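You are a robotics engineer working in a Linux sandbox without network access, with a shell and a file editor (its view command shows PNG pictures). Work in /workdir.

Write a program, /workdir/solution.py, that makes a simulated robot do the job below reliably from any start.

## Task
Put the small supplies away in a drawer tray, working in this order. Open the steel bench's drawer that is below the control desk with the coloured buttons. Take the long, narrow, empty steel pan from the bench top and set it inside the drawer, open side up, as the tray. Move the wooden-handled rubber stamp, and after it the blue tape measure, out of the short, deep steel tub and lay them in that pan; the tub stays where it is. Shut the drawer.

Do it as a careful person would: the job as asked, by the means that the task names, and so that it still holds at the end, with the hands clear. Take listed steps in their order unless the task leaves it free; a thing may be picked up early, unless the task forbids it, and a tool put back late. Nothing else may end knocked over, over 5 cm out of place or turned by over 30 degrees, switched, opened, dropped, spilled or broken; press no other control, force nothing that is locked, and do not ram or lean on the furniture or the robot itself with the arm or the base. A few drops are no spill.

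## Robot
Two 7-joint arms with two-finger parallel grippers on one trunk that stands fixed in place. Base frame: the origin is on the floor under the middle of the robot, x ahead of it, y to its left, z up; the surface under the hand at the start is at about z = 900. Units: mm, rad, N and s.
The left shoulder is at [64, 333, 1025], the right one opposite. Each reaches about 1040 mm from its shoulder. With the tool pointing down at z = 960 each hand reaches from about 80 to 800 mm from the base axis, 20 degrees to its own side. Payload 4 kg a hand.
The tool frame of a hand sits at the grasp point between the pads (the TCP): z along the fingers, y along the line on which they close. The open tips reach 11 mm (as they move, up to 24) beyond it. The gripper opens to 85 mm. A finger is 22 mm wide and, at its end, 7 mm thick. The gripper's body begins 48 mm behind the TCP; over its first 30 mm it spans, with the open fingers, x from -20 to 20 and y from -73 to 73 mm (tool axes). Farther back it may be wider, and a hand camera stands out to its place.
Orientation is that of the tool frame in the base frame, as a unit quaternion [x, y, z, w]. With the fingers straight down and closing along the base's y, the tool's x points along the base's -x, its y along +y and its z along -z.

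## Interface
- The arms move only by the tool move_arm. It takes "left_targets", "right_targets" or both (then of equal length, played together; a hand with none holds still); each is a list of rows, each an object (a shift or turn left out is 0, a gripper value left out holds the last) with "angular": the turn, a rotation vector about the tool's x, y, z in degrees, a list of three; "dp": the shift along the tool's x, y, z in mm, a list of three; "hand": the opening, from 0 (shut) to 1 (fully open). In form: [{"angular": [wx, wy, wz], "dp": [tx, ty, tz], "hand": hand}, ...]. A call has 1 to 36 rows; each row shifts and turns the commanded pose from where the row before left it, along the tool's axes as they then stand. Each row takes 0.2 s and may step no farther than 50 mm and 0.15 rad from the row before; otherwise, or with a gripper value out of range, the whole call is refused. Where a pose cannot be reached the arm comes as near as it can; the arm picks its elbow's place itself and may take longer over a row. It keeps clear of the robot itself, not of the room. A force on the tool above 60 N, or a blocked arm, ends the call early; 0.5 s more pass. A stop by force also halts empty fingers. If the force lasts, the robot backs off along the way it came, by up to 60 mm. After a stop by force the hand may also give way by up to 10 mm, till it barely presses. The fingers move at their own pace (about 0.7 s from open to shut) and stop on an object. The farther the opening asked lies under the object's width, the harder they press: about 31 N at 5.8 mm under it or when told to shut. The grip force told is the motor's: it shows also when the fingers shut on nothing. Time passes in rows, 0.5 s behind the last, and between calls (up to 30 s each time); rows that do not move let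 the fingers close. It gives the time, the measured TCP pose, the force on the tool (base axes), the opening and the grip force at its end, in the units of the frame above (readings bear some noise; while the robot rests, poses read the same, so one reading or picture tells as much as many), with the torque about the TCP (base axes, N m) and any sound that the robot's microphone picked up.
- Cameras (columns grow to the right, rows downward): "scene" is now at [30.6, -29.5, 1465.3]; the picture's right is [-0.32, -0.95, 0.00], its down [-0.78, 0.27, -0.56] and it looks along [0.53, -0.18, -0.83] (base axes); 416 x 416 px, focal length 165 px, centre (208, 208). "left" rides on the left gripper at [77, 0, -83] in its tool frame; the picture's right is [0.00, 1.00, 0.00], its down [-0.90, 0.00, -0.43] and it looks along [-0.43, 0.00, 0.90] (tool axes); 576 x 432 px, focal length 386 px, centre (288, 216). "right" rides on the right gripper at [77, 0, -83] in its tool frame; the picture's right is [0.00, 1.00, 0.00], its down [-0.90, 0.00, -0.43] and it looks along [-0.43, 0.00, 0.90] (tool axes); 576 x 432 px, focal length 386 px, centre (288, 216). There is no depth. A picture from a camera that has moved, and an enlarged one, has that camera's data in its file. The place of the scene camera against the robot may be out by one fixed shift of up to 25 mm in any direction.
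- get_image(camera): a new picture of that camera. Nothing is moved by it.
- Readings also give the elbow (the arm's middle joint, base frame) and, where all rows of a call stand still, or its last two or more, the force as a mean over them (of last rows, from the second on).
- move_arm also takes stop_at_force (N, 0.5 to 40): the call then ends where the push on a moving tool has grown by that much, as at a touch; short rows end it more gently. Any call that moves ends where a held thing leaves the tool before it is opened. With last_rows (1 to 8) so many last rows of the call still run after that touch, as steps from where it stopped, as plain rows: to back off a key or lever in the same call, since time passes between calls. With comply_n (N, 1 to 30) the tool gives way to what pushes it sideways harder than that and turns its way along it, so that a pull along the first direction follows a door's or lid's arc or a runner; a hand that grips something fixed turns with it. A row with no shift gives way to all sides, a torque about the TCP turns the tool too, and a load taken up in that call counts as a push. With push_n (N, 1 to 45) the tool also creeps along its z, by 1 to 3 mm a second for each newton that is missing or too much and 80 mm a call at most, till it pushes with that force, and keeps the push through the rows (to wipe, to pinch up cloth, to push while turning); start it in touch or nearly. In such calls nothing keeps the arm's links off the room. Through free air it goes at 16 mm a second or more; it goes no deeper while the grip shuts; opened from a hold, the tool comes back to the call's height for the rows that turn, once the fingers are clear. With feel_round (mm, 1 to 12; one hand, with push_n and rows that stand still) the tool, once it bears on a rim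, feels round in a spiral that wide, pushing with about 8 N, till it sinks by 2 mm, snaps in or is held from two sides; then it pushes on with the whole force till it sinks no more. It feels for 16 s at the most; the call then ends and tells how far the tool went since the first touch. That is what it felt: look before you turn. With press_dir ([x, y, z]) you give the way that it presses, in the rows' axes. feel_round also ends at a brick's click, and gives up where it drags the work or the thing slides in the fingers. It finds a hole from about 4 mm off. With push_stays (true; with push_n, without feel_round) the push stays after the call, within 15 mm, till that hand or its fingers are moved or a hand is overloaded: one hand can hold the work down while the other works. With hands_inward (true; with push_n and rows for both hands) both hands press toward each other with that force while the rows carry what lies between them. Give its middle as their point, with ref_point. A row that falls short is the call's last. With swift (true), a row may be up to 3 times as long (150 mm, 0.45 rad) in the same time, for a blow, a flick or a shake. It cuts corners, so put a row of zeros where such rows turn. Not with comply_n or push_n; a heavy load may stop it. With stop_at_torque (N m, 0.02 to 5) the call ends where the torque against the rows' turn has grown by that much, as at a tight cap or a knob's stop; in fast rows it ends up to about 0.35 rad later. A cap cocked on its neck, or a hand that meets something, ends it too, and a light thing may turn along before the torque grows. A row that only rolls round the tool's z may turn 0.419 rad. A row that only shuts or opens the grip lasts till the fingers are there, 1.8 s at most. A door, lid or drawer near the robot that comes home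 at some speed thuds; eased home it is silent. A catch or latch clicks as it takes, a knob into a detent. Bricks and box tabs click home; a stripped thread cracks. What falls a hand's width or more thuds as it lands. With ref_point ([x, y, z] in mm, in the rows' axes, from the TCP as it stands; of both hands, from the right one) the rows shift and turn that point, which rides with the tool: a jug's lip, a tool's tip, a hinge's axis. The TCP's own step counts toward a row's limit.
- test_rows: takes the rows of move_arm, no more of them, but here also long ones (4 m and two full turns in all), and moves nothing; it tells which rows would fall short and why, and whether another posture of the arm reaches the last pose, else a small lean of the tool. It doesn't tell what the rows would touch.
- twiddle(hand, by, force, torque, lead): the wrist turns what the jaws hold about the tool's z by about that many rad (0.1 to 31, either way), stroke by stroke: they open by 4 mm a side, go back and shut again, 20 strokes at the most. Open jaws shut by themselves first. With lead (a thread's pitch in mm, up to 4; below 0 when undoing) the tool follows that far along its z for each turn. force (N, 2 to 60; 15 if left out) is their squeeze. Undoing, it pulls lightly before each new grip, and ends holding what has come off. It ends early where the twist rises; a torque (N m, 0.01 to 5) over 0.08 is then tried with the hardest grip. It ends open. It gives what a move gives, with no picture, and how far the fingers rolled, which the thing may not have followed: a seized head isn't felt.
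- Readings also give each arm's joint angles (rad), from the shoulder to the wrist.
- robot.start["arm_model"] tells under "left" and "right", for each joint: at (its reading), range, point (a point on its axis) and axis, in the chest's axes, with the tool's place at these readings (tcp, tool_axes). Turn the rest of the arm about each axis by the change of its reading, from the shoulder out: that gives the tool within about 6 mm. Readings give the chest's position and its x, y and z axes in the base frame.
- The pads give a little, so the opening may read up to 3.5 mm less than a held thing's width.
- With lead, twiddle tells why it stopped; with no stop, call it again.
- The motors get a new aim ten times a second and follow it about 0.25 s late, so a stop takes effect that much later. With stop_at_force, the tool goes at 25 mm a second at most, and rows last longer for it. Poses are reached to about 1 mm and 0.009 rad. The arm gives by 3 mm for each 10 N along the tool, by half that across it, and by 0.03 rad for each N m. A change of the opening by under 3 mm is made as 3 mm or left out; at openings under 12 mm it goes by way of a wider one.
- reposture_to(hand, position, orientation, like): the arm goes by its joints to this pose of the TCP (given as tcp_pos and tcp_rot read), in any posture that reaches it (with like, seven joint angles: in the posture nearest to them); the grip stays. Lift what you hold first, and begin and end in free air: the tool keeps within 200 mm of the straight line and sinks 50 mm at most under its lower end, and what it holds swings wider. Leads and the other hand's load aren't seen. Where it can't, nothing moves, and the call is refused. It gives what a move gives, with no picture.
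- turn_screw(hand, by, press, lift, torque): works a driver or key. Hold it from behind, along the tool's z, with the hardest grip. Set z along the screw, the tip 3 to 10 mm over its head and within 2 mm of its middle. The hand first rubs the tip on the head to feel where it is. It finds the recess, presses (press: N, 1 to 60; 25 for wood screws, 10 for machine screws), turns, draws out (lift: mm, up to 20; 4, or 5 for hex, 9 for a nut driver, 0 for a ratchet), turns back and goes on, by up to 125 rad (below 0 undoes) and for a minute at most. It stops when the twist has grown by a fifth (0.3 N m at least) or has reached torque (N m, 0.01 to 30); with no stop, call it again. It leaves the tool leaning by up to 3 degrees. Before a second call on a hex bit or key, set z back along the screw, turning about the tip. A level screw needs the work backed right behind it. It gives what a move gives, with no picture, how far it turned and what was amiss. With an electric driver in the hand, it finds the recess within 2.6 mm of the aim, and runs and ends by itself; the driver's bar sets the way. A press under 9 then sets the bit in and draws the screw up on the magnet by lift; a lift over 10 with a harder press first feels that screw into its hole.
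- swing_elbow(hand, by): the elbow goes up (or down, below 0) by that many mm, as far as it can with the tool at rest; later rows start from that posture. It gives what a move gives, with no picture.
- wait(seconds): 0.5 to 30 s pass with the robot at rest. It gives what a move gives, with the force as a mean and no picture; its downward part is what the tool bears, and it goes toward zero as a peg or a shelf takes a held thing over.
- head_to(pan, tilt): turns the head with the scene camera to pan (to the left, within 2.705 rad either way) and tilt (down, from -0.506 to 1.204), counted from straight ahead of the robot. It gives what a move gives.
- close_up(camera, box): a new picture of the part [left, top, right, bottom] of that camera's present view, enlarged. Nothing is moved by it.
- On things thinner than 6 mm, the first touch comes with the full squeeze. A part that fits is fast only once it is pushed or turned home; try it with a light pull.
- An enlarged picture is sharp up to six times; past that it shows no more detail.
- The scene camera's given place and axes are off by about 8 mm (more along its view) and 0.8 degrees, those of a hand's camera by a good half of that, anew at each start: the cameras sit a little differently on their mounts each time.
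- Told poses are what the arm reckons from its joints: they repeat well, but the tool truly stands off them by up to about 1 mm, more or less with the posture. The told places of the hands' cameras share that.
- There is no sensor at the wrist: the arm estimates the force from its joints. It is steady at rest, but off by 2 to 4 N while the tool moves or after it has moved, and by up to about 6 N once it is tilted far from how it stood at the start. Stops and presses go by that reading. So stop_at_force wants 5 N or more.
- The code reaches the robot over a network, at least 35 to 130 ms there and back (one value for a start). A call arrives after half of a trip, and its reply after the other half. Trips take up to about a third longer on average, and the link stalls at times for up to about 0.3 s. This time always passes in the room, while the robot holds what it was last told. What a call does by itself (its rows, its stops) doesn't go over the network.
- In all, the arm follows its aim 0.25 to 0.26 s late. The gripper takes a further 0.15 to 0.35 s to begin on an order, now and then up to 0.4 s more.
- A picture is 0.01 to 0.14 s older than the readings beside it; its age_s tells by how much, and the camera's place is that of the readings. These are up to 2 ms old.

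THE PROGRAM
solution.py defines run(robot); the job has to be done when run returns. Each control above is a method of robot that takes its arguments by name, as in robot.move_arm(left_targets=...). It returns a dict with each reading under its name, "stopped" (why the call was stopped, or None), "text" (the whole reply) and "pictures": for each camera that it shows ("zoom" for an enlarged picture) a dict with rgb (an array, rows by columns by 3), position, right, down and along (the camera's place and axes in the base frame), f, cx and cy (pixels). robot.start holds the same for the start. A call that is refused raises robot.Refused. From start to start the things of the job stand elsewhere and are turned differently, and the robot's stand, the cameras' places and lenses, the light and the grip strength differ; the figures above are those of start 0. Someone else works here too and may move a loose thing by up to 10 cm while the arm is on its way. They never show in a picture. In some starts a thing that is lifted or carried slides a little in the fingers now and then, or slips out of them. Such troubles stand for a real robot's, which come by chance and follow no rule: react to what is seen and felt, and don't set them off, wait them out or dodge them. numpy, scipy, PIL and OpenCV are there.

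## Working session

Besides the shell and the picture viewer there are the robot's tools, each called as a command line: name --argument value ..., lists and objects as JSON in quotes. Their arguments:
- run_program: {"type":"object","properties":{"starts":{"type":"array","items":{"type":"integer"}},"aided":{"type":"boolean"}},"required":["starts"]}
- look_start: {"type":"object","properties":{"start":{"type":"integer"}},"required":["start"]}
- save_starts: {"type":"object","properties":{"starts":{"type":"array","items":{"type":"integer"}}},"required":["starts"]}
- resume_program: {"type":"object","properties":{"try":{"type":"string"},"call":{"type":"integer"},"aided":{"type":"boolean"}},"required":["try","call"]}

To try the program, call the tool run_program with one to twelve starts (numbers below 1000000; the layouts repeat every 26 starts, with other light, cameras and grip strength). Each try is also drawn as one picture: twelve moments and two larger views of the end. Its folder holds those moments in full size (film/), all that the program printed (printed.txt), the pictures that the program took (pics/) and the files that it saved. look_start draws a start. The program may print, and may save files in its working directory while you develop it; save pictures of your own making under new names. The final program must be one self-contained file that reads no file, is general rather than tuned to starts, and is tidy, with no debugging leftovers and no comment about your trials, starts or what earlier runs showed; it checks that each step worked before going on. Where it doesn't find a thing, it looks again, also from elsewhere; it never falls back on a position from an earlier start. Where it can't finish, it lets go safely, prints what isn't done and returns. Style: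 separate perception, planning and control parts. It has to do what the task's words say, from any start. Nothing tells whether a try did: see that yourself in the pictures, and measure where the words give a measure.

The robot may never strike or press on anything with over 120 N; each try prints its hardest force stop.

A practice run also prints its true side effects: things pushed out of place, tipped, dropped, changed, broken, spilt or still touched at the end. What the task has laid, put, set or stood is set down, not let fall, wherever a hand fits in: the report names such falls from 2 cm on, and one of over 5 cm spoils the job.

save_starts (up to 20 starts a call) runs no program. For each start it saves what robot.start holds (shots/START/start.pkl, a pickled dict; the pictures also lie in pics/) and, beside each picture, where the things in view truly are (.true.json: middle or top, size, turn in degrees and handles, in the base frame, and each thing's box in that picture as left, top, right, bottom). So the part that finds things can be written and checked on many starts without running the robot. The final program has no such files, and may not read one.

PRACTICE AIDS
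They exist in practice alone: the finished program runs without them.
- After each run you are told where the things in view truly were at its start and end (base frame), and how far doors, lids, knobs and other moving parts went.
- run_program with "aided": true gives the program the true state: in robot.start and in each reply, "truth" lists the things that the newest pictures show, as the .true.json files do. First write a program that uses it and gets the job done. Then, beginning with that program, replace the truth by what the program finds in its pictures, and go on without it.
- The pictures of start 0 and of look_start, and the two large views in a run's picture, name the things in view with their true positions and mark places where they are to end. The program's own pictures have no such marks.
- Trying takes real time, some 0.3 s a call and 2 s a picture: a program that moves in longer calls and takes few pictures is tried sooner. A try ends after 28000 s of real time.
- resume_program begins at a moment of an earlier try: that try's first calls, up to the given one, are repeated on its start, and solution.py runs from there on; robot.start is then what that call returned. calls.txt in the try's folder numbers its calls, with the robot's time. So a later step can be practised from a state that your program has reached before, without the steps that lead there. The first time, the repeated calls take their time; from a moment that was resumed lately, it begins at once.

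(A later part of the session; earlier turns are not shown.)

run_program --starts '[10400,10401,10402,10403,10404,10405,10406,10407,10408,10409,10410,10411]'

```text
start 10400: the program ran to its end; ended at 376 s after 183 calls; force stops 0; side effects: none; picture: runs/043_start10400/film.png
truly, at the start (base frame, mm): stationery drawer middle [733.0, -280.0, 771.0], slid to 0.0 (shut 0.0, open 380.0); small steel pan middle [605.0, -407.0, 932.0], turned 62.0 degrees; rubber stamp middle [873.0, -138.0, 943.0], turned -135.0 degrees; small pan top [605.0, -407.0, 904.0], turned 62.0 degrees; tape measure middle [824.0, -88.0, 937.0], turned -135.0 degrees; front flap of the packing case middle [575.0, -653.0, 1141.0], turned to 100.0 degrees (shut 0.0, open 125.0)
truly, at the end (base frame, mm): stationery drawer middle [733.0, -280.0, 771.0], slid to -0.0 (shut 0.0, open 380.0); small steel pan middle [771.0, -213.0, 767.0], turned 45.0 degrees; rubber stamp middle [813.0, -171.0, 778.0], turned -142.0 degrees; tape measure middle [736.0, -248.0, 772.0], turned -135.0 degrees; front flap of the packing case middle [575.0, -653.0, 1141.0], turned to 100.0 degrees (shut 0.0, open 125.0)
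truly, parts that move: stationery drawer slides from 0 (shut) to 380 (open) mm: 0 at the start, 0 to 337.3 on the way, -0 at the end; front flap of the packing case turns from 0 (shut) to 125 (open) degrees: 100 at the start, 100 to 100 on the way, 100 at the end; left flap of the packing case turns from 0 (shut) to 125 (open) degrees: 100 at the start, 100 to 100 on the way, 100 at the end; emergency stop slides from 0 (shut) to 9 (open) mm: 0 at the start, 0 to 0 on the way, 0 at the end; count zero button slides from 0 (shut) to 5 (open) mm: -0 at the start, -0 to -0 on the way, -0 at the end; mode switch turns from 0 (shut) to 100 (open) degrees: -0 at the start, -0 to -0 on the way, -0 at the end; right flap of the packing case turns from 0 (shut) to 125 (open) degrees: 100 at the start, 100 to 100 on the way, 100 at the end; reset button slides from 0 (shut) to 5 (open) mm: -0 at the start, -0 to -0 on the way, -0 at the end

start 10401: the program ran to its end; ended at 322 s after 165 calls; force stops 0; side effects: none; picture: runs/043_start10401/film.png
truly, at the start (base frame, mm): stationery drawer middle [662.0, -280.0, 771.0], slid to 0.0 (shut 0.0, open 380.0); small steel pan middle [500.0, -340.0, 932.0], turned -122.0 degrees; rubber stamp middle [803.0, -138.0, 943.0], turned -135.0 degrees; small pan top [500.0, -340.0, 904.0], turned -122.0 degrees; tape measure middle [753.0, -88.0, 937.0], turned -135.0 degrees; front flap of the packing case middle [504.0, -653.0, 1141.0], turned to 100.0 degrees (shut 0.0, open 125.0); scrap tub middle [778.0, -113.0, 940.0], turned -135.0 degrees
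truly, at the end (base frame, mm): stationery drawer middle [662.0, -280.0, 771.0], slid to -0.0 (shut 0.0, open 380.0); small steel pan middle [713.0, -209.0, 767.0], turned -134.0 degrees; rubber stamp middle [750.0, -171.0, 778.0], turned -135.0 degrees; tape measure middle [677.0, -247.0, 772.0], turned 136.0 degrees; front flap of the packing case middle [504.0, -653.0, 1141.0], turned to 100.0 degrees (shut 0.0, open 125.0)
truly, parts that move: stationery drawer slides from 0 (shut) to 380 (open) mm: 0 at the start, 0 to 280.1 on the way, -0 at the end; front flap of the packing case turns from 0 (shut) to 125 (open) degrees: 100 at the start, 100 to 100 on the way, 100 at the end; right flap of the packing case turns from 0 (shut) to 125 (open) degrees: 100 at the start, 100 to 100 on the way, 100 at the end; left flap of the packing case turns from 0 (shut) to 125 (open) degrees: 100 at the start, 100 to 100 on the way, 100 at the end; reset button slides from 0 (shut) to 5 (open) mm: -0 at the start, -0 to -0 on the way, -0 at the end; stop button slides from 0 (shut) to 5 (open) mm: -0 at the start, -0 to -0 on the way, -0 at the end; jog button slides from 0 (shut) to 5 (open) mm: -0 at the start, -0 to -0 on the way, -0 at the end; start button slides from 0 (shut) to 5 (open) mm: -0 at the start, -0 to -0 on the way, -0 at the end

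start 10402: the program ran to its end; ended at 340 s after 166 calls; force stops 0; side effects: none; picture: runs/043_start10402/film.png
truly, at the start (base frame, mm): stationery drawer middle [662.0, -209.0, 771.0], slid to 0.0 (shut 0.0, open 380.0); small steel pan middle [612.0, -254.0, 932.0], turned -153.0 degrees; rubber stamp middle [803.0, -67.0, 943.0], turned -135.0 degrees; small pan top [612.0, -254.0, 904.0], turned -153.0 degrees; tape measure middle [753.0, -18.0, 937.0], turned -135.0 degrees; front flap of the packing case middle [504.0, -582.0, 1141.0], turned to 100.0 degrees (shut 0.0, open 125.0)
truly, at the end (base frame, mm): stationery drawer middle [662.0, -209.0, 771.0], slid to -0.0 (shut 0.0, open 380.0); small steel pan middle [703.0, -147.0, 767.0], turned -135.0 degrees; rubber stamp middle [742.0, -104.0, 778.0], turned -129.0 degrees; tape measure middle [667.0, -183.0, 772.0], turned -135.0 degrees; front flap of the packing case middle [504.0, -582.0, 1141.0], turned to 100.0 degrees (shut 0.0, open 125.0); right flap of the packing case middle [504.0, -818.0, 1137.0], turned to 100.0 degrees (shut 0.0, open 125.0)
truly, parts that move: stationery drawer slides from 0 (shut) to 380 (open) mm: 0 at the start, 0 to 280.9 on the way, -0 at the end; front flap of the packing case turns from 0 (shut) to 125 (open) degrees: 100 at the start, 100 to 100 on the way, 100 at the end; left flap of the packing case turns from 0 (shut) to 125 (open) degrees: 100 at the start, 100 to 100 on the way, 100 at the end; right flap of the packing case turns from 0 (shut) to 125 (open) degrees: 100 at the start, 100 to 100 on the way, 100 at the end; reset button slides from 0 (shut) to 5 (open) mm: -0 at the start, -0 to -0 on the way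, -0 at the end; jog button slides from 0 (shut) to 5 (open) mm: -0 at the start, -0 to -0 on the way, -0 at the end; stop button slides from 0 (shut) to 5 (open) mm: -0 at the start, -0 to -0 on the way, -0 at the end; count zero button slides from 0 (shut) to 5 (open) mm: -0 at the start, -0 to -0 on the way, -0 at the end

start 10403: the program ran to its end; ended at 335 s after 162 calls; force stops 0; side effects: none; picture: runs/043_start10403/film.png
truly, at the start (base frame, mm): stationery drawer middle [662.0, -280.0, 771.0], slid to 0.0 (shut 0.0, open 380.0); small steel pan middle [458.0, -386.0, 932.0], turned -139.0 degrees; rubber stamp middle [803.0, -138.0, 943.0], turned -135.0 degrees; small pan top [458.0, -386.0, 904.0], turned -139.0 degrees; front flap of the packing case middle [504.0, -652.0, 1141.0], turned to 100.0 degrees (shut 0.0, open 125.0)
truly, at the end (base frame, mm): stationery drawer middle [662.0, -280.0, 771.0], slid to 0.0 (shut 0.0, open 380.0); small steel pan middle [705.0, -216.0, 767.0], turned -135.0 degrees; rubber stamp middle [745.0, -174.0, 778.0], turned -124.0 degrees; tape measure middle [669.0, -250.0, 772.0], turned -135.0 degrees; front flap of the packing case middle [504.0, -652.0, 1141.0], turned to 100.0 degrees (shut 0.0, open 125.0)
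truly, parts that move: stationery drawer slides from 0 (shut) to 380 (open) mm: 0 at the start, 0 to 280.2 on the way, 0 at the end; front flap of the packing case turns from 0 (shut) to 125 (open) degrees: 100 at the start, 100 to 100 on the way, 100 at the end; left flap of the packing case turns from 0 (shut) to 125 (open) degrees: 100 at the start, 100 to 100 on the way, 100 at the end; reset button slides from 0 (shut) to 5 (open) mm: -0 at the start, -0 to -0 on the way, -0 at the end; jog button slides from 0 (shut) to 5 (open) mm: -0 at the start, -0 to -0 on the way, -0 at the end; stop button slides from 0 (shut) to 5 (open) mm: -0 at the start, -0 to -0 on the way, -0 at the end; count zero button slides from 0 (shut) to 5 (open) mm: -0 at the start, -0 to -0 on the way, -0 at the end; emergency stop slides from 0 (shut) to 9 (open) mm: 0 at the start, 0 to 0 on the way, 0 at the end

start 10404: the program ran to its end; ended at 363 s after 185 calls; force stops 0; side effects: none; picture: runs/043_start10404/film.png
truly, at the start (base frame, mm): stationery drawer middle [697.0, -245.0, 771.0], slid to 0.0 (shut 0.0, open 380.0); small steel pan middle [598.0, -358.0, 932.0], turned -152.0 degrees; rubber stamp middle [838.0, -102.0, 943.0], turned -135.0 degrees; small pan top [598.0, -358.0, 904.0], turned -152.0 degrees; tape measure middle [788.0, -53.0, 937.0], turned -135.0 degrees; front flap of the packing case middle [540.0, -617.0, 1141.0], turned to 100.0 degrees (shut 0.0, open 125.0); scrap tub middle [813.0, -78.0, 940.0], turned -135.0 degrees
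truly, at the end (base frame, mm): stationery drawer middle [697.0, -245.0, 771.0], slid to -0.0 (shut 0.0, open 380.0); small steel pan middle [737.0, -184.0, 767.0], turned -135.0 degrees; rubber stamp middle [776.0, -144.0, 778.0], turned -133.0 degrees; tape measure middle [700.0, -222.0, 772.0], turned -135.0 degrees; front flap of the packing case middle [540.0, -617.0, 1141.0], turned to 100.0 degrees (shut 0.0, open 125.0)
truly, parts that move: stationery drawer slides from 0 (shut) to 380 (open) mm: 0 at the start, 0 to 327.4 on the way, -0 at the end; front flap of the packing case turns from 0 (shut) to 125 (open) degrees: 100 at the start, 100 to 100 on the way, 100 at the end; right flap of the packing case turns from 0 (shut) to 125 (open) degrees: 100 at the start, 100 to 100 on the way, 100 at the end; left flap of the packing case turns from 0 (shut) to 125 (open) degrees: 100 at the start, 100 to 100 on the way, 100 at the end; emergency stop slides from 0 (shut) to 9 (open) mm: 0 at the start, 0 to 0 on the way, 0 at the end; count zero button slides from 0 (shut) to 5 (open) mm: -0 at the start, -0 to -0 on the way, -0 at the end; reset button slides from 0 (shut) to 5 (open) mm: -0 at the start, -0 to -0 on the way, -0 at the end; stop button slides from 0 (shut) to 5 (open) mm: -0 at the start, -0 to -0 on the way, -0 at the end
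Trying again, as the pan is not where it was.

start 10405: the program ran to its end; ended at 385 s after 187 calls; force stops 0; side effects: none; picture: runs/043_start10405/film.png
truly, at the start (base frame, mm): stationery drawer middle [627.0, -245.0, 771.0], slid to 0.0 (shut 0.0, open 380.0); small steel pan middle [687.0, -361.0, 932.0], turned -64.0 degrees; rubber stamp middle [767.0, -102.0, 943.0], turned -135.0 degrees; small pan top [687.0, -361.0, 904.0], turned -64.0 degrees; tape measure middle [718.0, -53.0, 937.0], turned -135.0 degrees; front flap of the packing case middle [469.0, -617.0, 1141.0], turned to 100.0 degrees (shut 0.0, open 125.0); scrap tub middle [742.0, -78.0, 940.0], turned -135.0 degrees
truly, at the end (base frame, mm): stationery drawer middle [627.0, -245.0, 771.0], slid to -0.0 (shut 0.0, open 380.0); small steel pan middle [653.0, -177.0, 767.0], turned 45.0 degrees; rubber stamp middle [690.0, -139.0, 778.0], turned -134.0 degrees; tape measure middle [617.0, -214.0, 772.0], turned -136.0 degrees; front flap of the packing case middle [469.0, -617.0, 1141.0], turned to 100.0 degrees (shut 0.0, open 125.0); right flap of the packing case middle [469.0, -854.0, 1137.0], turned to 100.0 degrees (shut 0.0, open 125.0)
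truly, parts that move: stationery drawer slides from 0 (shut) to 380 (open) mm: 0 at the start, 0 to 229.9 on the way, -0 at the end; front flap of the packing case turns from 0 (shut) to 125 (open) degrees: 100 at the start, 100 to 100 on the way, 100 at the end; right flap of the packing case turns from 0 (shut) to 125 (open) degrees: 100 at the start, 100 to 100 on the way, 100 at the end; left flap of the packing case turns from 0 (shut) to 125 (open) degrees: 100 at the start, 100 to 100 on the way, 100 at the end; reset button slides from 0 (shut) to 5 (open) mm: -0 at the start, -0 to -0 on the way, -0 at the end; jog button slides from 0 (shut) to 5 (open) mm: -0 at the start, -0 to -0 on the way, -0 at the end; stop button slides from 0 (shut) to 5 (open) mm: -0 at the start, -0 to -0 on the way, -0 at the end; count zero button slides from 0 (shut) to 5 (open) mm: -0 at the start, -0 to -0 on the way, -0 at the end

start 10406: the program ran to its end; ended at 305 s after 144 calls; force stops 0; side effects: none; picture: runs/043_start10406/film.png
truly, at the start (base frame, mm): stationery drawer middle [740.0, 132.0, 771.0], slid to 0.0 (shut 0.0, open 380.0); small steel pan middle [779.0, 132.0, 932.0], turned -140.0 degrees; rubber stamp middle [598.0, 272.0, 943.0], turned -45.0 degrees; small pan top [779.0, 132.0, 904.0], turned -140.0 degrees; tape measure middle [548.0, 223.0, 937.0], turned -45.0 degrees; scrap tub middle [573.0, 247.0, 940.0], turned -45.0 degrees
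truly, at the end (base frame, mm): stationery drawer middle [740.0, 132.0, 771.0], slid to -0.0 (shut 0.0, open 380.0); small steel pan middle [674.0, 176.0, 767.0], turned -45.0 degrees; rubber stamp middle [639.0, 214.0, 778.0], turned -44.0 degrees; tape measure middle [711.0, 139.0, 772.0], turned -90.0 degrees
truly, parts that move: stationery drawer slides from 0 (shut) to 380 (open) mm: 0 at the start, 0 to 334.8 on the way, -0 at the end; start button slides from 0 (shut) to 5 (open) mm: -0 at the start, -0 to -0 on the way, -0 at the end; stop button slides from 0 (shut) to 5 (open) mm: -0 at the start, -0 to -0 on the way, -0 at the end; reset button slides from 0 (shut) to 5 (open) mm: -0 at the start, -0 to -0 on the way, -0 at the end; jog button slides from 0 (shut) to 5 (open) mm: -0 at the start, -0 to -0 on the way, -0 at the end; speed dial turns from 0 (shut) to 100 (open) degrees: 50 at the start, 50 to 50 on the way, 50 at the end; pitch dial turns from 0 (shut) to 100 (open) degrees: 100 at the start, 100 to 100 on the way, 100 at the end; count zero button slides from 0 (shut) to 5 (open) mm: -0 at the start, -0 to -0 on the way, -0 at the end

start 10407: the program ran to its end; ended at 341 s after 170 calls; force stops 0; side effects: none; picture: runs/043_start10407/film.png
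truly, at the start (base frame, mm): stationery drawer middle [733.0, -280.0, 771.0], slid to 0.0 (shut 0.0, open 380.0); small steel pan middle [638.0, -274.0, 932.0], turned -46.0 degrees; rubber stamp middle [873.0, -138.0, 943.0], turned -135.0 degrees; small pan top [638.0, -274.0, 904.0], turned -46.0 degrees; tape measure middle [824.0, -88.0, 937.0], turned -135.0 degrees; front flap of the packing case middle [575.0, -652.0, 1141.0], turned to 100.0 degrees (shut 0.0, open 125.0)
truly, at the end (base frame, mm): stationery drawer middle [733.0, -280.0, 771.0], slid to -0.0 (shut 0.0, open 380.0); small steel pan middle [773.0, -219.0, 767.0], turned 45.0 degrees; rubber stamp middle [816.0, -176.0, 778.0], turned -132.0 degrees; tape measure middle [736.0, -256.0, 772.0], turned -135.0 degrees; front flap of the packing case middle [575.0, -652.0, 1141.0], turned to 100.0 degrees (shut 0.0, open 125.0)
truly, parts that move: stationery drawer slides from 0 (shut) to 380 (open) mm: 0 at the start, 0 to 335.5 on the way, -0 at the end; front flap of the packing case turns from 0 (shut) to 125 (open) degrees: 100 at the start, 100 to 100 on the way, 100 at the end; reset button slides from 0 (shut) to 5 (open) mm: -0 at the start, -0 to -0 on the way, -0 at the end; stop button slides from 0 (shut) to 5 (open) mm: -0 at the start, -0 to -0 on the way, -0 at the end; start button slides from 0 (shut) to 5 (open) mm: -0 at the start, -0 to -0 on the way, -0 at the end; jog button slides from 0 (shut) to 5 (open) mm: -0 at the start, -0 to -0 on the way, -0 at the end; count zero button slides from 0 (shut) to 5 (open) mm: -0 at the start, -0 to -0 on the way, -0 at the end; pitch dial turns from 0 (shut) to 100 (open) degrees: 100 at the start, 100 to 100 on the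 way, 100 at the end

start 10408: the program ran to its end; ended at 373 s after 178 calls; force stops 0; side effects: none; picture: runs/043_start10408/film.png
truly, at the start (base frame, mm): stationery drawer middle [697.0, -245.0, 771.0], slid to 0.0 (shut 0.0, open 380.0); small steel pan middle [715.0, -327.0, 932.0], turned 155.0 degrees; rubber stamp middle [838.0, -102.0, 943.0], turned -135.0 degrees; small pan top [715.0, -327.0, 904.0], turned 155.0 degrees; tape measure middle [788.0, -53.0, 937.0], turned -135.0 degrees; front flap of the packing case middle [540.0, -617.0, 1141.0], turned to 100.0 degrees (shut 0.0, open 125.0); scrap tub middle [813.0, -78.0, 940.0], turned -135.0 degrees
truly, at the end (base frame, mm): stationery drawer middle [697.0, -245.0, 771.0], slid to 0.0 (shut 0.0, open 380.0); small steel pan middle [739.0, -180.0, 767.0], turned -135.0 degrees; rubber stamp middle [782.0, -136.0, 778.0], turned -131.0 degrees; tape measure middle [701.0, -218.0, 772.0], turned -136.0 degrees; front flap of the packing case middle [540.0, -617.0, 1141.0], turned to 100.0 degrees (shut 0.0, open 125.0)
truly, parts that move: stationery drawer slides from 0 (shut) to 380 (open) mm: 0 at the start, 0 to 327.7 on the way, 0 at the end; front flap of the packing case turns from 0 (shut) to 125 (open) degrees: 100 at the start, 100 to 100 on the way, 100 at the end; right flap of the packing case turns from 0 (shut) to 125 (open) degrees: 100 at the start, 100 to 100 on the way, 100 at the end; left flap of the packing case turns from 0 (shut) to 125 (open) degrees: 100 at the start, 100 to 100 on the way, 100 at the end; jog button slides from 0 (shut) to 5 (open) mm: -0 at the start, -0 to -0 on the way, -0 at the end; reset button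 slides from 0 (shut) to 5 (open) mm: -0 at the start, -0 to -0 on the way, -0 at the end; count zero button slides from 0 (shut) to 5 (open) mm: -0 at the start, -0 to -0 on the way, -0 at the end; emergency stop slides from 0 (shut) to 9 (open) mm: 0 at the start, 0 to 0 on the way, 0 at the end

start 10409: the program ran to its end; ended at 375 s after 176 calls; force stops 0; side effects: none; picture: runs/043_start10409/film.png
truly, at the start (base frame, mm): stationery drawer middle [697.0, -245.0, 771.0], slid to 0.0 (shut 0.0, open 380.0); small steel pan middle [553.0, -400.0, 932.0], turned 80.0 degrees; rubber stamp middle [838.0, -103.0, 943.0], turned -135.0 degrees; small pan top [553.0, -400.0, 904.0], turned 80.0 degrees; tape measure middle [788.0, -53.0, 937.0], turned -135.0 degrees; front flap of the packing case middle [539.0, -617.0, 1141.0], turned to 100.0 degrees (shut 0.0, open 125.0); scrap tub middle [813.0, -78.0, 940.0], turned -135.0 degrees
truly, at the end (base frame, mm): stationery drawer middle [697.0, -245.0, 771.0], slid to -0.0 (shut 0.0, open 380.0); small steel pan middle [740.0, -239.0, 767.0], turned -136.0 degrees; rubber stamp middle [780.0, -199.0, 778.0], turned -130.0 degrees; tape measure middle [702.0, -275.0, 772.0], turned -136.0 degrees; front flap of the packing case middle [539.0, -617.0, 1141.0], turned to 100.0 degrees (shut 0.0, open 125.0)
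truly, parts that move: stationery drawer slides from 0 (shut) to 380 (open) mm: 0 at the start, 0 to 327.8 on the way, -0 at the end; front flap of the packing case turns from 0 (shut) to 125 (open) degrees: 100 at the start, 100 to 100 on the way, 100 at the end; right flap of the packing case turns from 0 (shut) to 125 (open) degrees: 100 at the start, 100 to 100 on the way, 100 at the end; left flap of the packing case turns from 0 (shut) to 125 (open) degrees: 100 at the start, 100 to 100 on the way, 100 at the end; emergency stop slides from 0 (shut) to 9 (open) mm: 0 at the start, 0 to 0 on the way, 0 at the end; count zero button slides from 0 (shut) to 5 (open) mm: -0 at the start, -0 to -0 on the way, -0 at the end; jog button slides from 0 (shut) to 5 (open) mm: -0 at the start, -0 to -0 on the way, -0 at the end; reset button slides from 0 (shut) to 5 (open) mm: -0 at the start, -0 to -0 on the way, -0 at the end

start 10410: the program ran to its end; ended at 318 s after 160 calls; force stops 0; side effects: none; picture: runs/043_start10410/film.png
truly, at the start (base frame, mm): stationery drawer middle [697.0, -315.0, 771.0], slid to 0.0 (shut 0.0, open 380.0); small steel pan middle [439.0, -489.0, 932.0], turned 67.0 degrees; rubber stamp middle [838.0, -173.0, 943.0], turned -135.0 degrees; small pan top [439.0, -489.0, 904.0], turned 67.0 degrees; tape measure middle [788.0, -123.0, 937.0], turned -135.0 degrees; front flap of the packing case middle [540.0, -688.0, 1141.0], turned to 100.0 degrees (shut 0.0, open 125.0)
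truly, at the end (base frame, mm): stationery drawer middle [697.0, -315.0, 771.0], slid to -0.0 (shut 0.0, open 380.0); small steel pan middle [750.0, -242.0, 767.0], turned 45.0 degrees; rubber stamp middle [789.0, -201.0, 778.0], turned -131.0 degrees; tape measure middle [713.0, -278.0, 772.0], turned -135.0 degrees; front flap of the packing case middle [540.0, -688.0, 1141.0], turned to 100.0 degrees (shut 0.0, open 125.0)
truly, parts that move: stationery drawer slides from 0 (shut) to 380 (open) mm: 0 at the start, 0 to 330.5 on the way, -0 at the end; front flap of the packing case turns from 0 (shut) to 125 (open) degrees: 100 at the start, 100 to 100 on the way, 100 at the end; reset button slides from 0 (shut) to 5 (open) mm: -0 at the start, -0 to -0 on the way, -0 at the end; jog button slides from 0 (shut) to 5 (open) mm: -0 at the start, -0 to -0 on the way, -0 at the end; left flap of the packing case turns from 0 (shut) to 125 (open) degrees: 100 at the start, 100 to 100 on the way, 100 at the end; emergency stop slides from 0 (shut) to 9 (open) mm: 0 at the start, 0 to 0 on the way, 0 at the end; count zero button slides from 0 (shut) to 5 (open) mm: -0 at the start, -0 to -0 on the way, -0 at the end; right flap of the packing case turns from 0 (shut) to 125 (open) degrees: 100 at the start, 100 to 100 on the way, 100 at the end

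start 10411: the program ran to its end; ended at 348 s after 169 calls; force stops 0; side effects: none; picture: runs/043_start10411/film.png
truly, at the start (base frame, mm): stationery drawer middle [733.0, -280.0, 771.0], slid to 0.0 (shut 0.0, open 380.0); small steel pan middle [511.0, -410.0, 932.0], turned 33.0 degrees; rubber stamp middle [873.0, -138.0, 943.0], turned -135.0 degrees; small pan top [511.0, -410.0, 904.0], turned 33.0 degrees; tape measure middle [824.0, -88.0, 937.0], turned -135.0 degrees; front flap of the packing case middle [575.0, -652.0, 1141.0], turned to 100.0 degrees (shut 0.0, open 125.0)
truly, at the end (base frame, mm): stationery drawer middle [733.0, -280.0, 771.0], slid to -0.0 (shut 0.0, open 380.0); small steel pan middle [777.0, -214.0, 767.0], turned 46.0 degrees; rubber stamp middle [818.0, -170.0, 778.0], turned -131.0 degrees; tape measure middle [741.0, -252.0, 772.0], turned -134.0 degrees; front flap of the packing case middle [575.0, -652.0, 1141.0], turned to 100.0 degrees (shut 0.0, open 125.0)
truly, parts that move: stationery drawer slides from 0 (shut) to 380 (open) mm: 0 at the start, 0 to 333.5 on the way, -0 at the end; front flap of the packing case turns from 0 (shut) to 125 (open) degrees: 100 at the start, 100 to 100 on the way, 100 at the end; right flap of the packing case turns from 0 (shut) to 125 (open) degrees: 100 at the start, 100 to 100 on the way, 100 at the end; left flap of the packing case turns from 0 (shut) to 125 (open) degrees: 100 at the start, 100 to 100 on the way, 100 at the end; emergency stop slides from 0 (shut) to 9 (open) mm: 0 at the start, 0 to 0 on the way, 0 at the end; reset button slides from 0 (shut) to 5 (open) mm: -0 at the start, -0 to -0 on the way, -0 at the end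; stop button slides from 0 (shut) to 5 (open) mm: -0 at the start, -0 to -0 on the way, -0 at the end; jog button slides from 0 (shut) to 5 (open) mm: -0 at the start, -0 to -0 on the way, -0 at the end
```

run_program --starts '[10412,10413,10414,10415,10416,10417,10418]'

```text
start 10412: the program ran to its end; ended at 513 s after 264 calls; force stops 0; side effects: none; picture: runs/044_start10412/film.png
truly, at the start (base frame, mm): stationery drawer middle [697.0, -245.0, 771.0], slid to 0.0 (shut 0.0, open 380.0); small steel pan middle [700.0, -303.0, 932.0], turned 137.0 degrees; rubber stamp middle [838.0, -102.0, 943.0], turned -135.0 degrees; small pan top [700.0, -303.0, 904.0], turned 137.0 degrees; tape measure middle [788.0, -53.0, 937.0], turned -135.0 degrees; front flap of the packing case middle [540.0, -617.0, 1141.0], turned to 100.0 degrees (shut 0.0, open 125.0)
truly, at the end (base frame, mm): stationery drawer middle [697.0, -245.0, 771.0], slid to 0.0 (shut 0.0, open 380.0); small steel pan middle [736.0, -186.0, 767.0], turned -134.0 degrees; rubber stamp middle [776.0, -144.0, 778.0], turned -132.0 degrees; tape measure middle [703.0, -213.0, 755.0], turned 136.0 degrees; front flap of the packing case middle [540.0, -617.0, 1141.0], turned to 100.0 degrees (shut 0.0, open 125.0)
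truly, parts that move: stationery drawer slides from 0 (shut) to 380 (open) mm: 0 at the start, 0 to 328 on the way, 0 at the end; front flap of the packing case turns from 0 (shut) to 125 (open) degrees: 100 at the start, 100 to 100 on the way, 100 at the end; right flap of the packing case turns from 0 (shut) to 125 (open) degrees: 100 at the start, 100 to 100 on the way, 100 at the end; left flap of the packing case turns from 0 (shut) to 125 (open) degrees: 100 at the start, 100 to 100 on the way, 100 at the end; emergency stop slides from 0 (shut) to 9 (open) mm: 0 at the start, 0 to 0 on the way, 0 at the end; reset button slides from 0 (shut) to 5 (open) mm: -0 at the start, -0 to -0 on the way, -0 at the end; count zero button slides from 0 (shut) to 5 (open) mm: -0 at the start, -0 to -0 on the way, -0 at the end; jog button slides from 0 (shut) to 5 (open) mm: -0 at the start, -0 to -0 on the way, -0 at the end
Trying again, as the pan is not where it was.
Trying again, as the tape measure slipped out.

start 10413: the program ran to its end; ended at 362 s after 172 calls; force stops 0; side effects: none; picture: runs/044_start10413/film.png
truly, at the start (base frame, mm): stationery drawer middle [733.0, -280.0, 771.0], slid to 0.0 (shut 0.0, open 380.0); small steel pan middle [600.0, -404.0, 932.0], turned -112.0 degrees; rubber stamp middle [873.0, -138.0, 943.0], turned -135.0 degrees; small pan top [600.0, -404.0, 904.0], turned -112.0 degrees; tape measure middle [824.0, -88.0, 937.0], turned -135.0 degrees; front flap of the packing case middle [575.0, -653.0, 1141.0], turned to 100.0 degrees (shut 0.0, open 125.0)
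truly, at the end (base frame, mm): stationery drawer middle [733.0, -280.0, 771.0], slid to -0.0 (shut 0.0, open 380.0); small steel pan middle [836.0, -282.0, 767.0], turned -135.0 degrees; rubber stamp middle [876.0, -240.0, 778.0], turned -142.0 degrees; tape measure middle [799.0, -319.0, 772.0], turned 135.0 degrees; front flap of the packing case middle [575.0, -653.0, 1141.0], turned to 100.0 degrees (shut 0.0, open 125.0)
truly, parts that move: stationery drawer slides from 0 (shut) to 380 (open) mm: 0 at the start, 0 to 336.1 on the way, -0 at the end; front flap of the packing case turns from 0 (shut) to 125 (open) degrees: 100 at the start, 100 to 100 on the way, 100 at the end; left flap of the packing case turns from 0 (shut) to 125 (open) degrees: 100 at the start, 100 to 100 on the way, 100 at the end; emergency stop slides from 0 (shut) to 9 (open) mm: 0 at the start, 0 to 0 on the way, 0 at the end; reset button slides from 0 (shut) to 5 (open) mm: -0 at the start, -0 to -0 on the way, -0 at the end; stop button slides from 0 (shut) to 5 (open) mm: -0 at the start, -0 to -0 on the way, -0 at the end; jog button slides from 0 (shut) to 5 (open) mm: -0 at the start, -0 to -0 on the way, -0 at the end; start button slides from 0 (shut) to 5 (open) mm: -0 at the start, -0 to -0 on the way, -0 at the end

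start 10414: the program ran to its end; ended at 346 s after 164 calls; force stops 0; side effects: none; picture: runs/044_start10414/film.png
truly, at the start (base frame, mm): stationery drawer middle [662.0, -280.0, 771.0], slid to 0.0 (shut 0.0, open 380.0); small steel pan middle [585.0, -272.0, 932.0], turned -34.0 degrees; rubber stamp middle [803.0, -138.0, 943.0], turned -135.0 degrees; small pan top [585.0, -272.0, 904.0], turned -34.0 degrees; tape measure middle [753.0, -88.0, 937.0], turned -135.0 degrees; front flap of the packing case middle [504.0, -653.0, 1141.0], turned to 100.0 degrees (shut 0.0, open 125.0)
truly, at the end (base frame, mm): stationery drawer middle [662.0, -280.0, 771.0], slid to 0.0 (shut 0.0, open 380.0); small steel pan middle [724.0, -237.0, 767.0], turned 45.0 degrees; rubber stamp middle [762.0, -202.0, 778.0], turned -133.0 degrees; tape measure middle [690.0, -275.0, 772.0], turned -135.0 degrees; front flap of the packing case middle [504.0, -653.0, 1141.0], turned to 100.0 degrees (shut 0.0, open 125.0)
truly, parts that move: stationery drawer slides from 0 (shut) to 380 (open) mm: 0 at the start, 0 to 281.6 on the way, 0 at the end; front flap of the packing case turns from 0 (shut) to 125 (open) degrees: 100 at the start, 100 to 100 on the way, 100 at the end; left flap of the packing case turns from 0 (shut) to 125 (open) degrees: 100 at the start, 100 to 100 on the way, 100 at the end; reset button slides from 0 (shut) to 5 (open) mm: -0 at the start, -0 to -0 on the way, -0 at the end; jog button slides from 0 (shut) to 5 (open) mm: -0 at the start, -0 to -0 on the way, -0 at the end; stop button slides from 0 (shut) to 5 (open) mm: -0 at the start, -0 to -0 on the way, -0 at the end; emergency stop slides from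 0 (shut) to 9 (open) mm: 0 at the start, 0 to 0 on the way, 0 at the end; count zero button slides from 0 (shut) to 5 (open) mm: -0 at the start, -0 to -0 on the way, -0 at the end

start 10415: the program ran to its end; ended at 347 s after 170 calls; force stops 0; side effects: none; picture: runs/044_start10415/film.png
truly, at the start (base frame, mm): stationery drawer middle [697.0, -315.0, 771.0], slid to 0.0 (shut 0.0, open 380.0); small steel pan middle [641.0, -418.0, 932.0], turned -125.0 degrees; rubber stamp middle [838.0, -173.0, 943.0], turned -135.0 degrees; small pan top [641.0, -418.0, 904.0], turned -125.0 degrees; tape measure middle [788.0, -123.0, 937.0], turned -135.0 degrees; front flap of the packing case middle [540.0, -688.0, 1141.0], turned to 100.0 degrees (shut 0.0, open 125.0); left flap of the packing case middle [776.0, -688.0, 1137.0], turned to 100.0 degrees (shut 0.0, open 125.0)
truly, at the end (base frame, mm): stationery drawer middle [697.0, -315.0, 771.0], slid to -0.0 (shut 0.0, open 380.0); small steel pan middle [736.0, -259.0, 767.0], turned -135.0 degrees; rubber stamp middle [778.0, -218.0, 778.0], turned -130.0 degrees; tape measure middle [701.0, -296.0, 772.0], turned -135.0 degrees; front flap of the packing case middle [540.0, -688.0, 1141.0], turned to 100.0 degrees (shut 0.0, open 125.0)
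truly, parts that move: stationery drawer slides from 0 (shut) to 380 (open) mm: 0 at the start, 0 to 331.8 on the way, -0 at the end; front flap of the packing case turns from 0 (shut) to 125 (open) degrees: 100 at the start, 100 to 100 on the way, 100 at the end; left flap of the packing case turns from 0 (shut) to 125 (open) degrees: 100 at the start, 100 to 100 on the way, 100 at the end; right flap of the packing case turns from 0 (shut) to 125 (open) degrees: 100 at the start, 100 to 100 on the way, 100 at the end; reset button slides from 0 (shut) to 5 (open) mm: -0 at the start, -0 to -0 on the way, -0 at the end; stop button slides from 0 (shut) to 5 (open) mm: -0 at the start, -0 to -0 on the way, -0 at the end; jog button slides from 0 (shut) to 5 (open) mm: -0 at the start, -0 to -0 on the way, -0 at the end; start button slides from 0 (shut) to 5 (open) mm: -0 at the start, -0 to -0 on the way, -0 at the end

start 10416: the program ran to its end; ended at 333 s after 166 calls; force stops 0; side effects: none; picture: runs/044_start10416/film.png
truly, at the start (base frame, mm): stationery drawer middle [662.0, -280.0, 771.0], slid to 0.0 (shut 0.0, open 380.0); small steel pan middle [528.0, -387.0, 932.0], turned 92.0 degrees; rubber stamp middle [803.0, -138.0, 943.0], turned -135.0 degrees; small pan top [528.0, -387.0, 904.0], turned 92.0 degrees; tape measure middle [753.0, -88.0, 937.0], turned -135.0 degrees; front flap of the packing case middle [504.0, -652.0, 1141.0], turned to 100.0 degrees (shut 0.0, open 125.0); scrap tub middle [778.0, -113.0, 940.0], turned -135.0 degrees
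truly, at the end (base frame, mm): stationery drawer middle [662.0, -280.0, 771.0], slid to -0.0 (shut 0.0, open 380.0); small steel pan middle [713.0, -206.0, 767.0], turned -135.0 degrees; rubber stamp middle [753.0, -162.0, 778.0], turned -130.0 degrees; tape measure middle [677.0, -243.0, 772.0], turned -135.0 degrees; front flap of the packing case middle [504.0, -652.0, 1141.0], turned to 100.0 degrees (shut 0.0, open 125.0)
truly, parts that move: stationery drawer slides from 0 (shut) to 380 (open) mm: 0 at the start, 0 to 279.7 on the way, -0 at the end; front flap of the packing case turns from 0 (shut) to 125 (open) degrees: 100 at the start, 100 to 100 on the way, 100 at the end; right flap of the packing case turns from 0 (shut) to 125 (open) degrees: 100 at the start, 100 to 100 on the way, 100 at the end; left flap of the packing case turns from 0 (shut) to 125 (open) degrees: 100 at the start, 100 to 100 on the way, 100 at the end; reset button slides from 0 (shut) to 5 (open) mm: -0 at the start, -0 to -0 on the way, -0 at the end; jog button slides from 0 (shut) to 5 (open) mm: -0 at the start, -0 to -0 on the way, -0 at the end; stop button slides from 0 (shut) to 5 (open) mm: -0 at the start, -0 to -0 on the way, -0 at the end; emergency stop slides from 0 (shut) to 9 (open) mm: 0 at the start, 0 to 0 on the way, 0 at the end

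start 10417: the program ran to its end; ended at 341 s after 166 calls; force stops 0; side effects: none; picture: runs/044_start10417/film.png
truly, at the start (base frame, mm): stationery drawer middle [662.0, -280.0, 771.0], slid to 0.0 (shut 0.0, open 380.0); small steel pan middle [474.0, -400.0, 932.0], turned -88.0 degrees; rubber stamp middle [803.0, -138.0, 943.0], turned -135.0 degrees; small pan top [474.0, -400.0, 904.0], turned -88.0 degrees; tape measure middle [753.0, -88.0, 937.0], turned -135.0 degrees; scrap tub middle [778.0, -113.0, 940.0], turned -135.0 degrees
truly, at the end (base frame, mm): stationery drawer middle [662.0, -280.0, 771.0], slid to 0.0 (shut 0.0, open 380.0); small steel pan middle [710.0, -209.0, 767.0], turned 46.0 degrees; rubber stamp middle [748.0, -166.0, 778.0], turned -135.0 degrees; tape measure middle [676.0, -245.0, 772.0], turned -134.0 degrees; front flap of the packing case middle [504.0, -652.0, 1141.0], turned to 100.0 degrees (shut 0.0, open 125.0)
truly, parts that move: stationery drawer slides from 0 (shut) to 380 (open) mm: 0 at the start, 0 to 278.7 on the way, 0 at the end; front flap of the packing case turns from 0 (shut) to 125 (open) degrees: 100 at the start, 100 to 100 on the way, 100 at the end; right flap of the packing case turns from 0 (shut) to 125 (open) degrees: 100 at the start, 100 to 100 on the way, 100 at the end; left flap of the packing case turns from 0 (shut) to 125 (open) degrees: 100 at the start, 100 to 100 on the way, 100 at the end; emergency stop slides from 0 (shut) to 9 (open) mm: 0 at the start, 0 to 0 on the way, 0 at the end; reset button slides from 0 (shut) to 5 (open) mm: -0 at the start, -0 to -0 on the way, -0 at the end; stop button slides from 0 (shut) to 5 (open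) mm: -0 at the start, -0 to -0 on the way, -0 at the end; jog button slides from 0 (shut) to 5 (open) mm: -0 at the start, -0 to -0 on the way, -0 at the end

start 10418: the program ran to its end; ended at 328 s after 169 calls; force stops 0; side effects: none; picture: runs/044_start10418/film.png
truly, at the start (base frame, mm): stationery drawer middle [697.0, -245.0, 771.0], slid to 0.0 (shut 0.0, open 380.0); small steel pan middle [625.0, -287.0, 932.0], turned -51.0 degrees; rubber stamp middle [838.0, -102.0, 943.0], turned -135.0 degrees; small pan top [625.0, -287.0, 904.0], turned -51.0 degrees; tape measure middle [788.0, -53.0, 937.0], turned -135.0 degrees
truly, at the end (base frame, mm): stationery drawer middle [697.0, -245.0, 771.0], slid to -0.0 (shut 0.0, open 380.0); small steel pan middle [801.0, -238.0, 767.0], turned -135.0 degrees; rubber stamp middle [842.0, -196.0, 778.0], turned -138.0 degrees; tape measure middle [766.0, -275.0, 772.0], turned -135.0 degrees; front flap of the packing case middle [540.0, -617.0, 1141.0], turned to 100.0 degrees (shut 0.0, open 125.0)
truly, parts that move: stationery drawer slides from 0 (shut) to 380 (open) mm: 0 at the start, 0 to 332.2 on the way, -0 at the end; front flap of the packing case turns from 0 (shut) to 125 (open) degrees: 100 at the start, 100 to 100 on the way, 100 at the end; right flap of the packing case turns from 0 (shut) to 125 (open) degrees: 100 at the start, 100 to 100 on the way, 100 at the end; reset button slides from 0 (shut) to 5 (open) mm: -0 at the start, -0 to -0 on the way, -0 at the end; jog button slides from 0 (shut) to 5 (open) mm: -0 at the start, -0 to -0 on the way, -0 at the end; left flap of the packing case turns from 0 (shut) to 125 (open) degrees: 100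 at the start, 100 to 100 on the way, 100 at the end; emergency stop slides from 0 (shut) to 9 (open) mm: 0 at the start, 0 to 0 on the way, 0 at the end; count zero button slides from 0 (shut) to 5 (open) mm: -0 at the start, -0 to -0 on the way, -0 at the end
```

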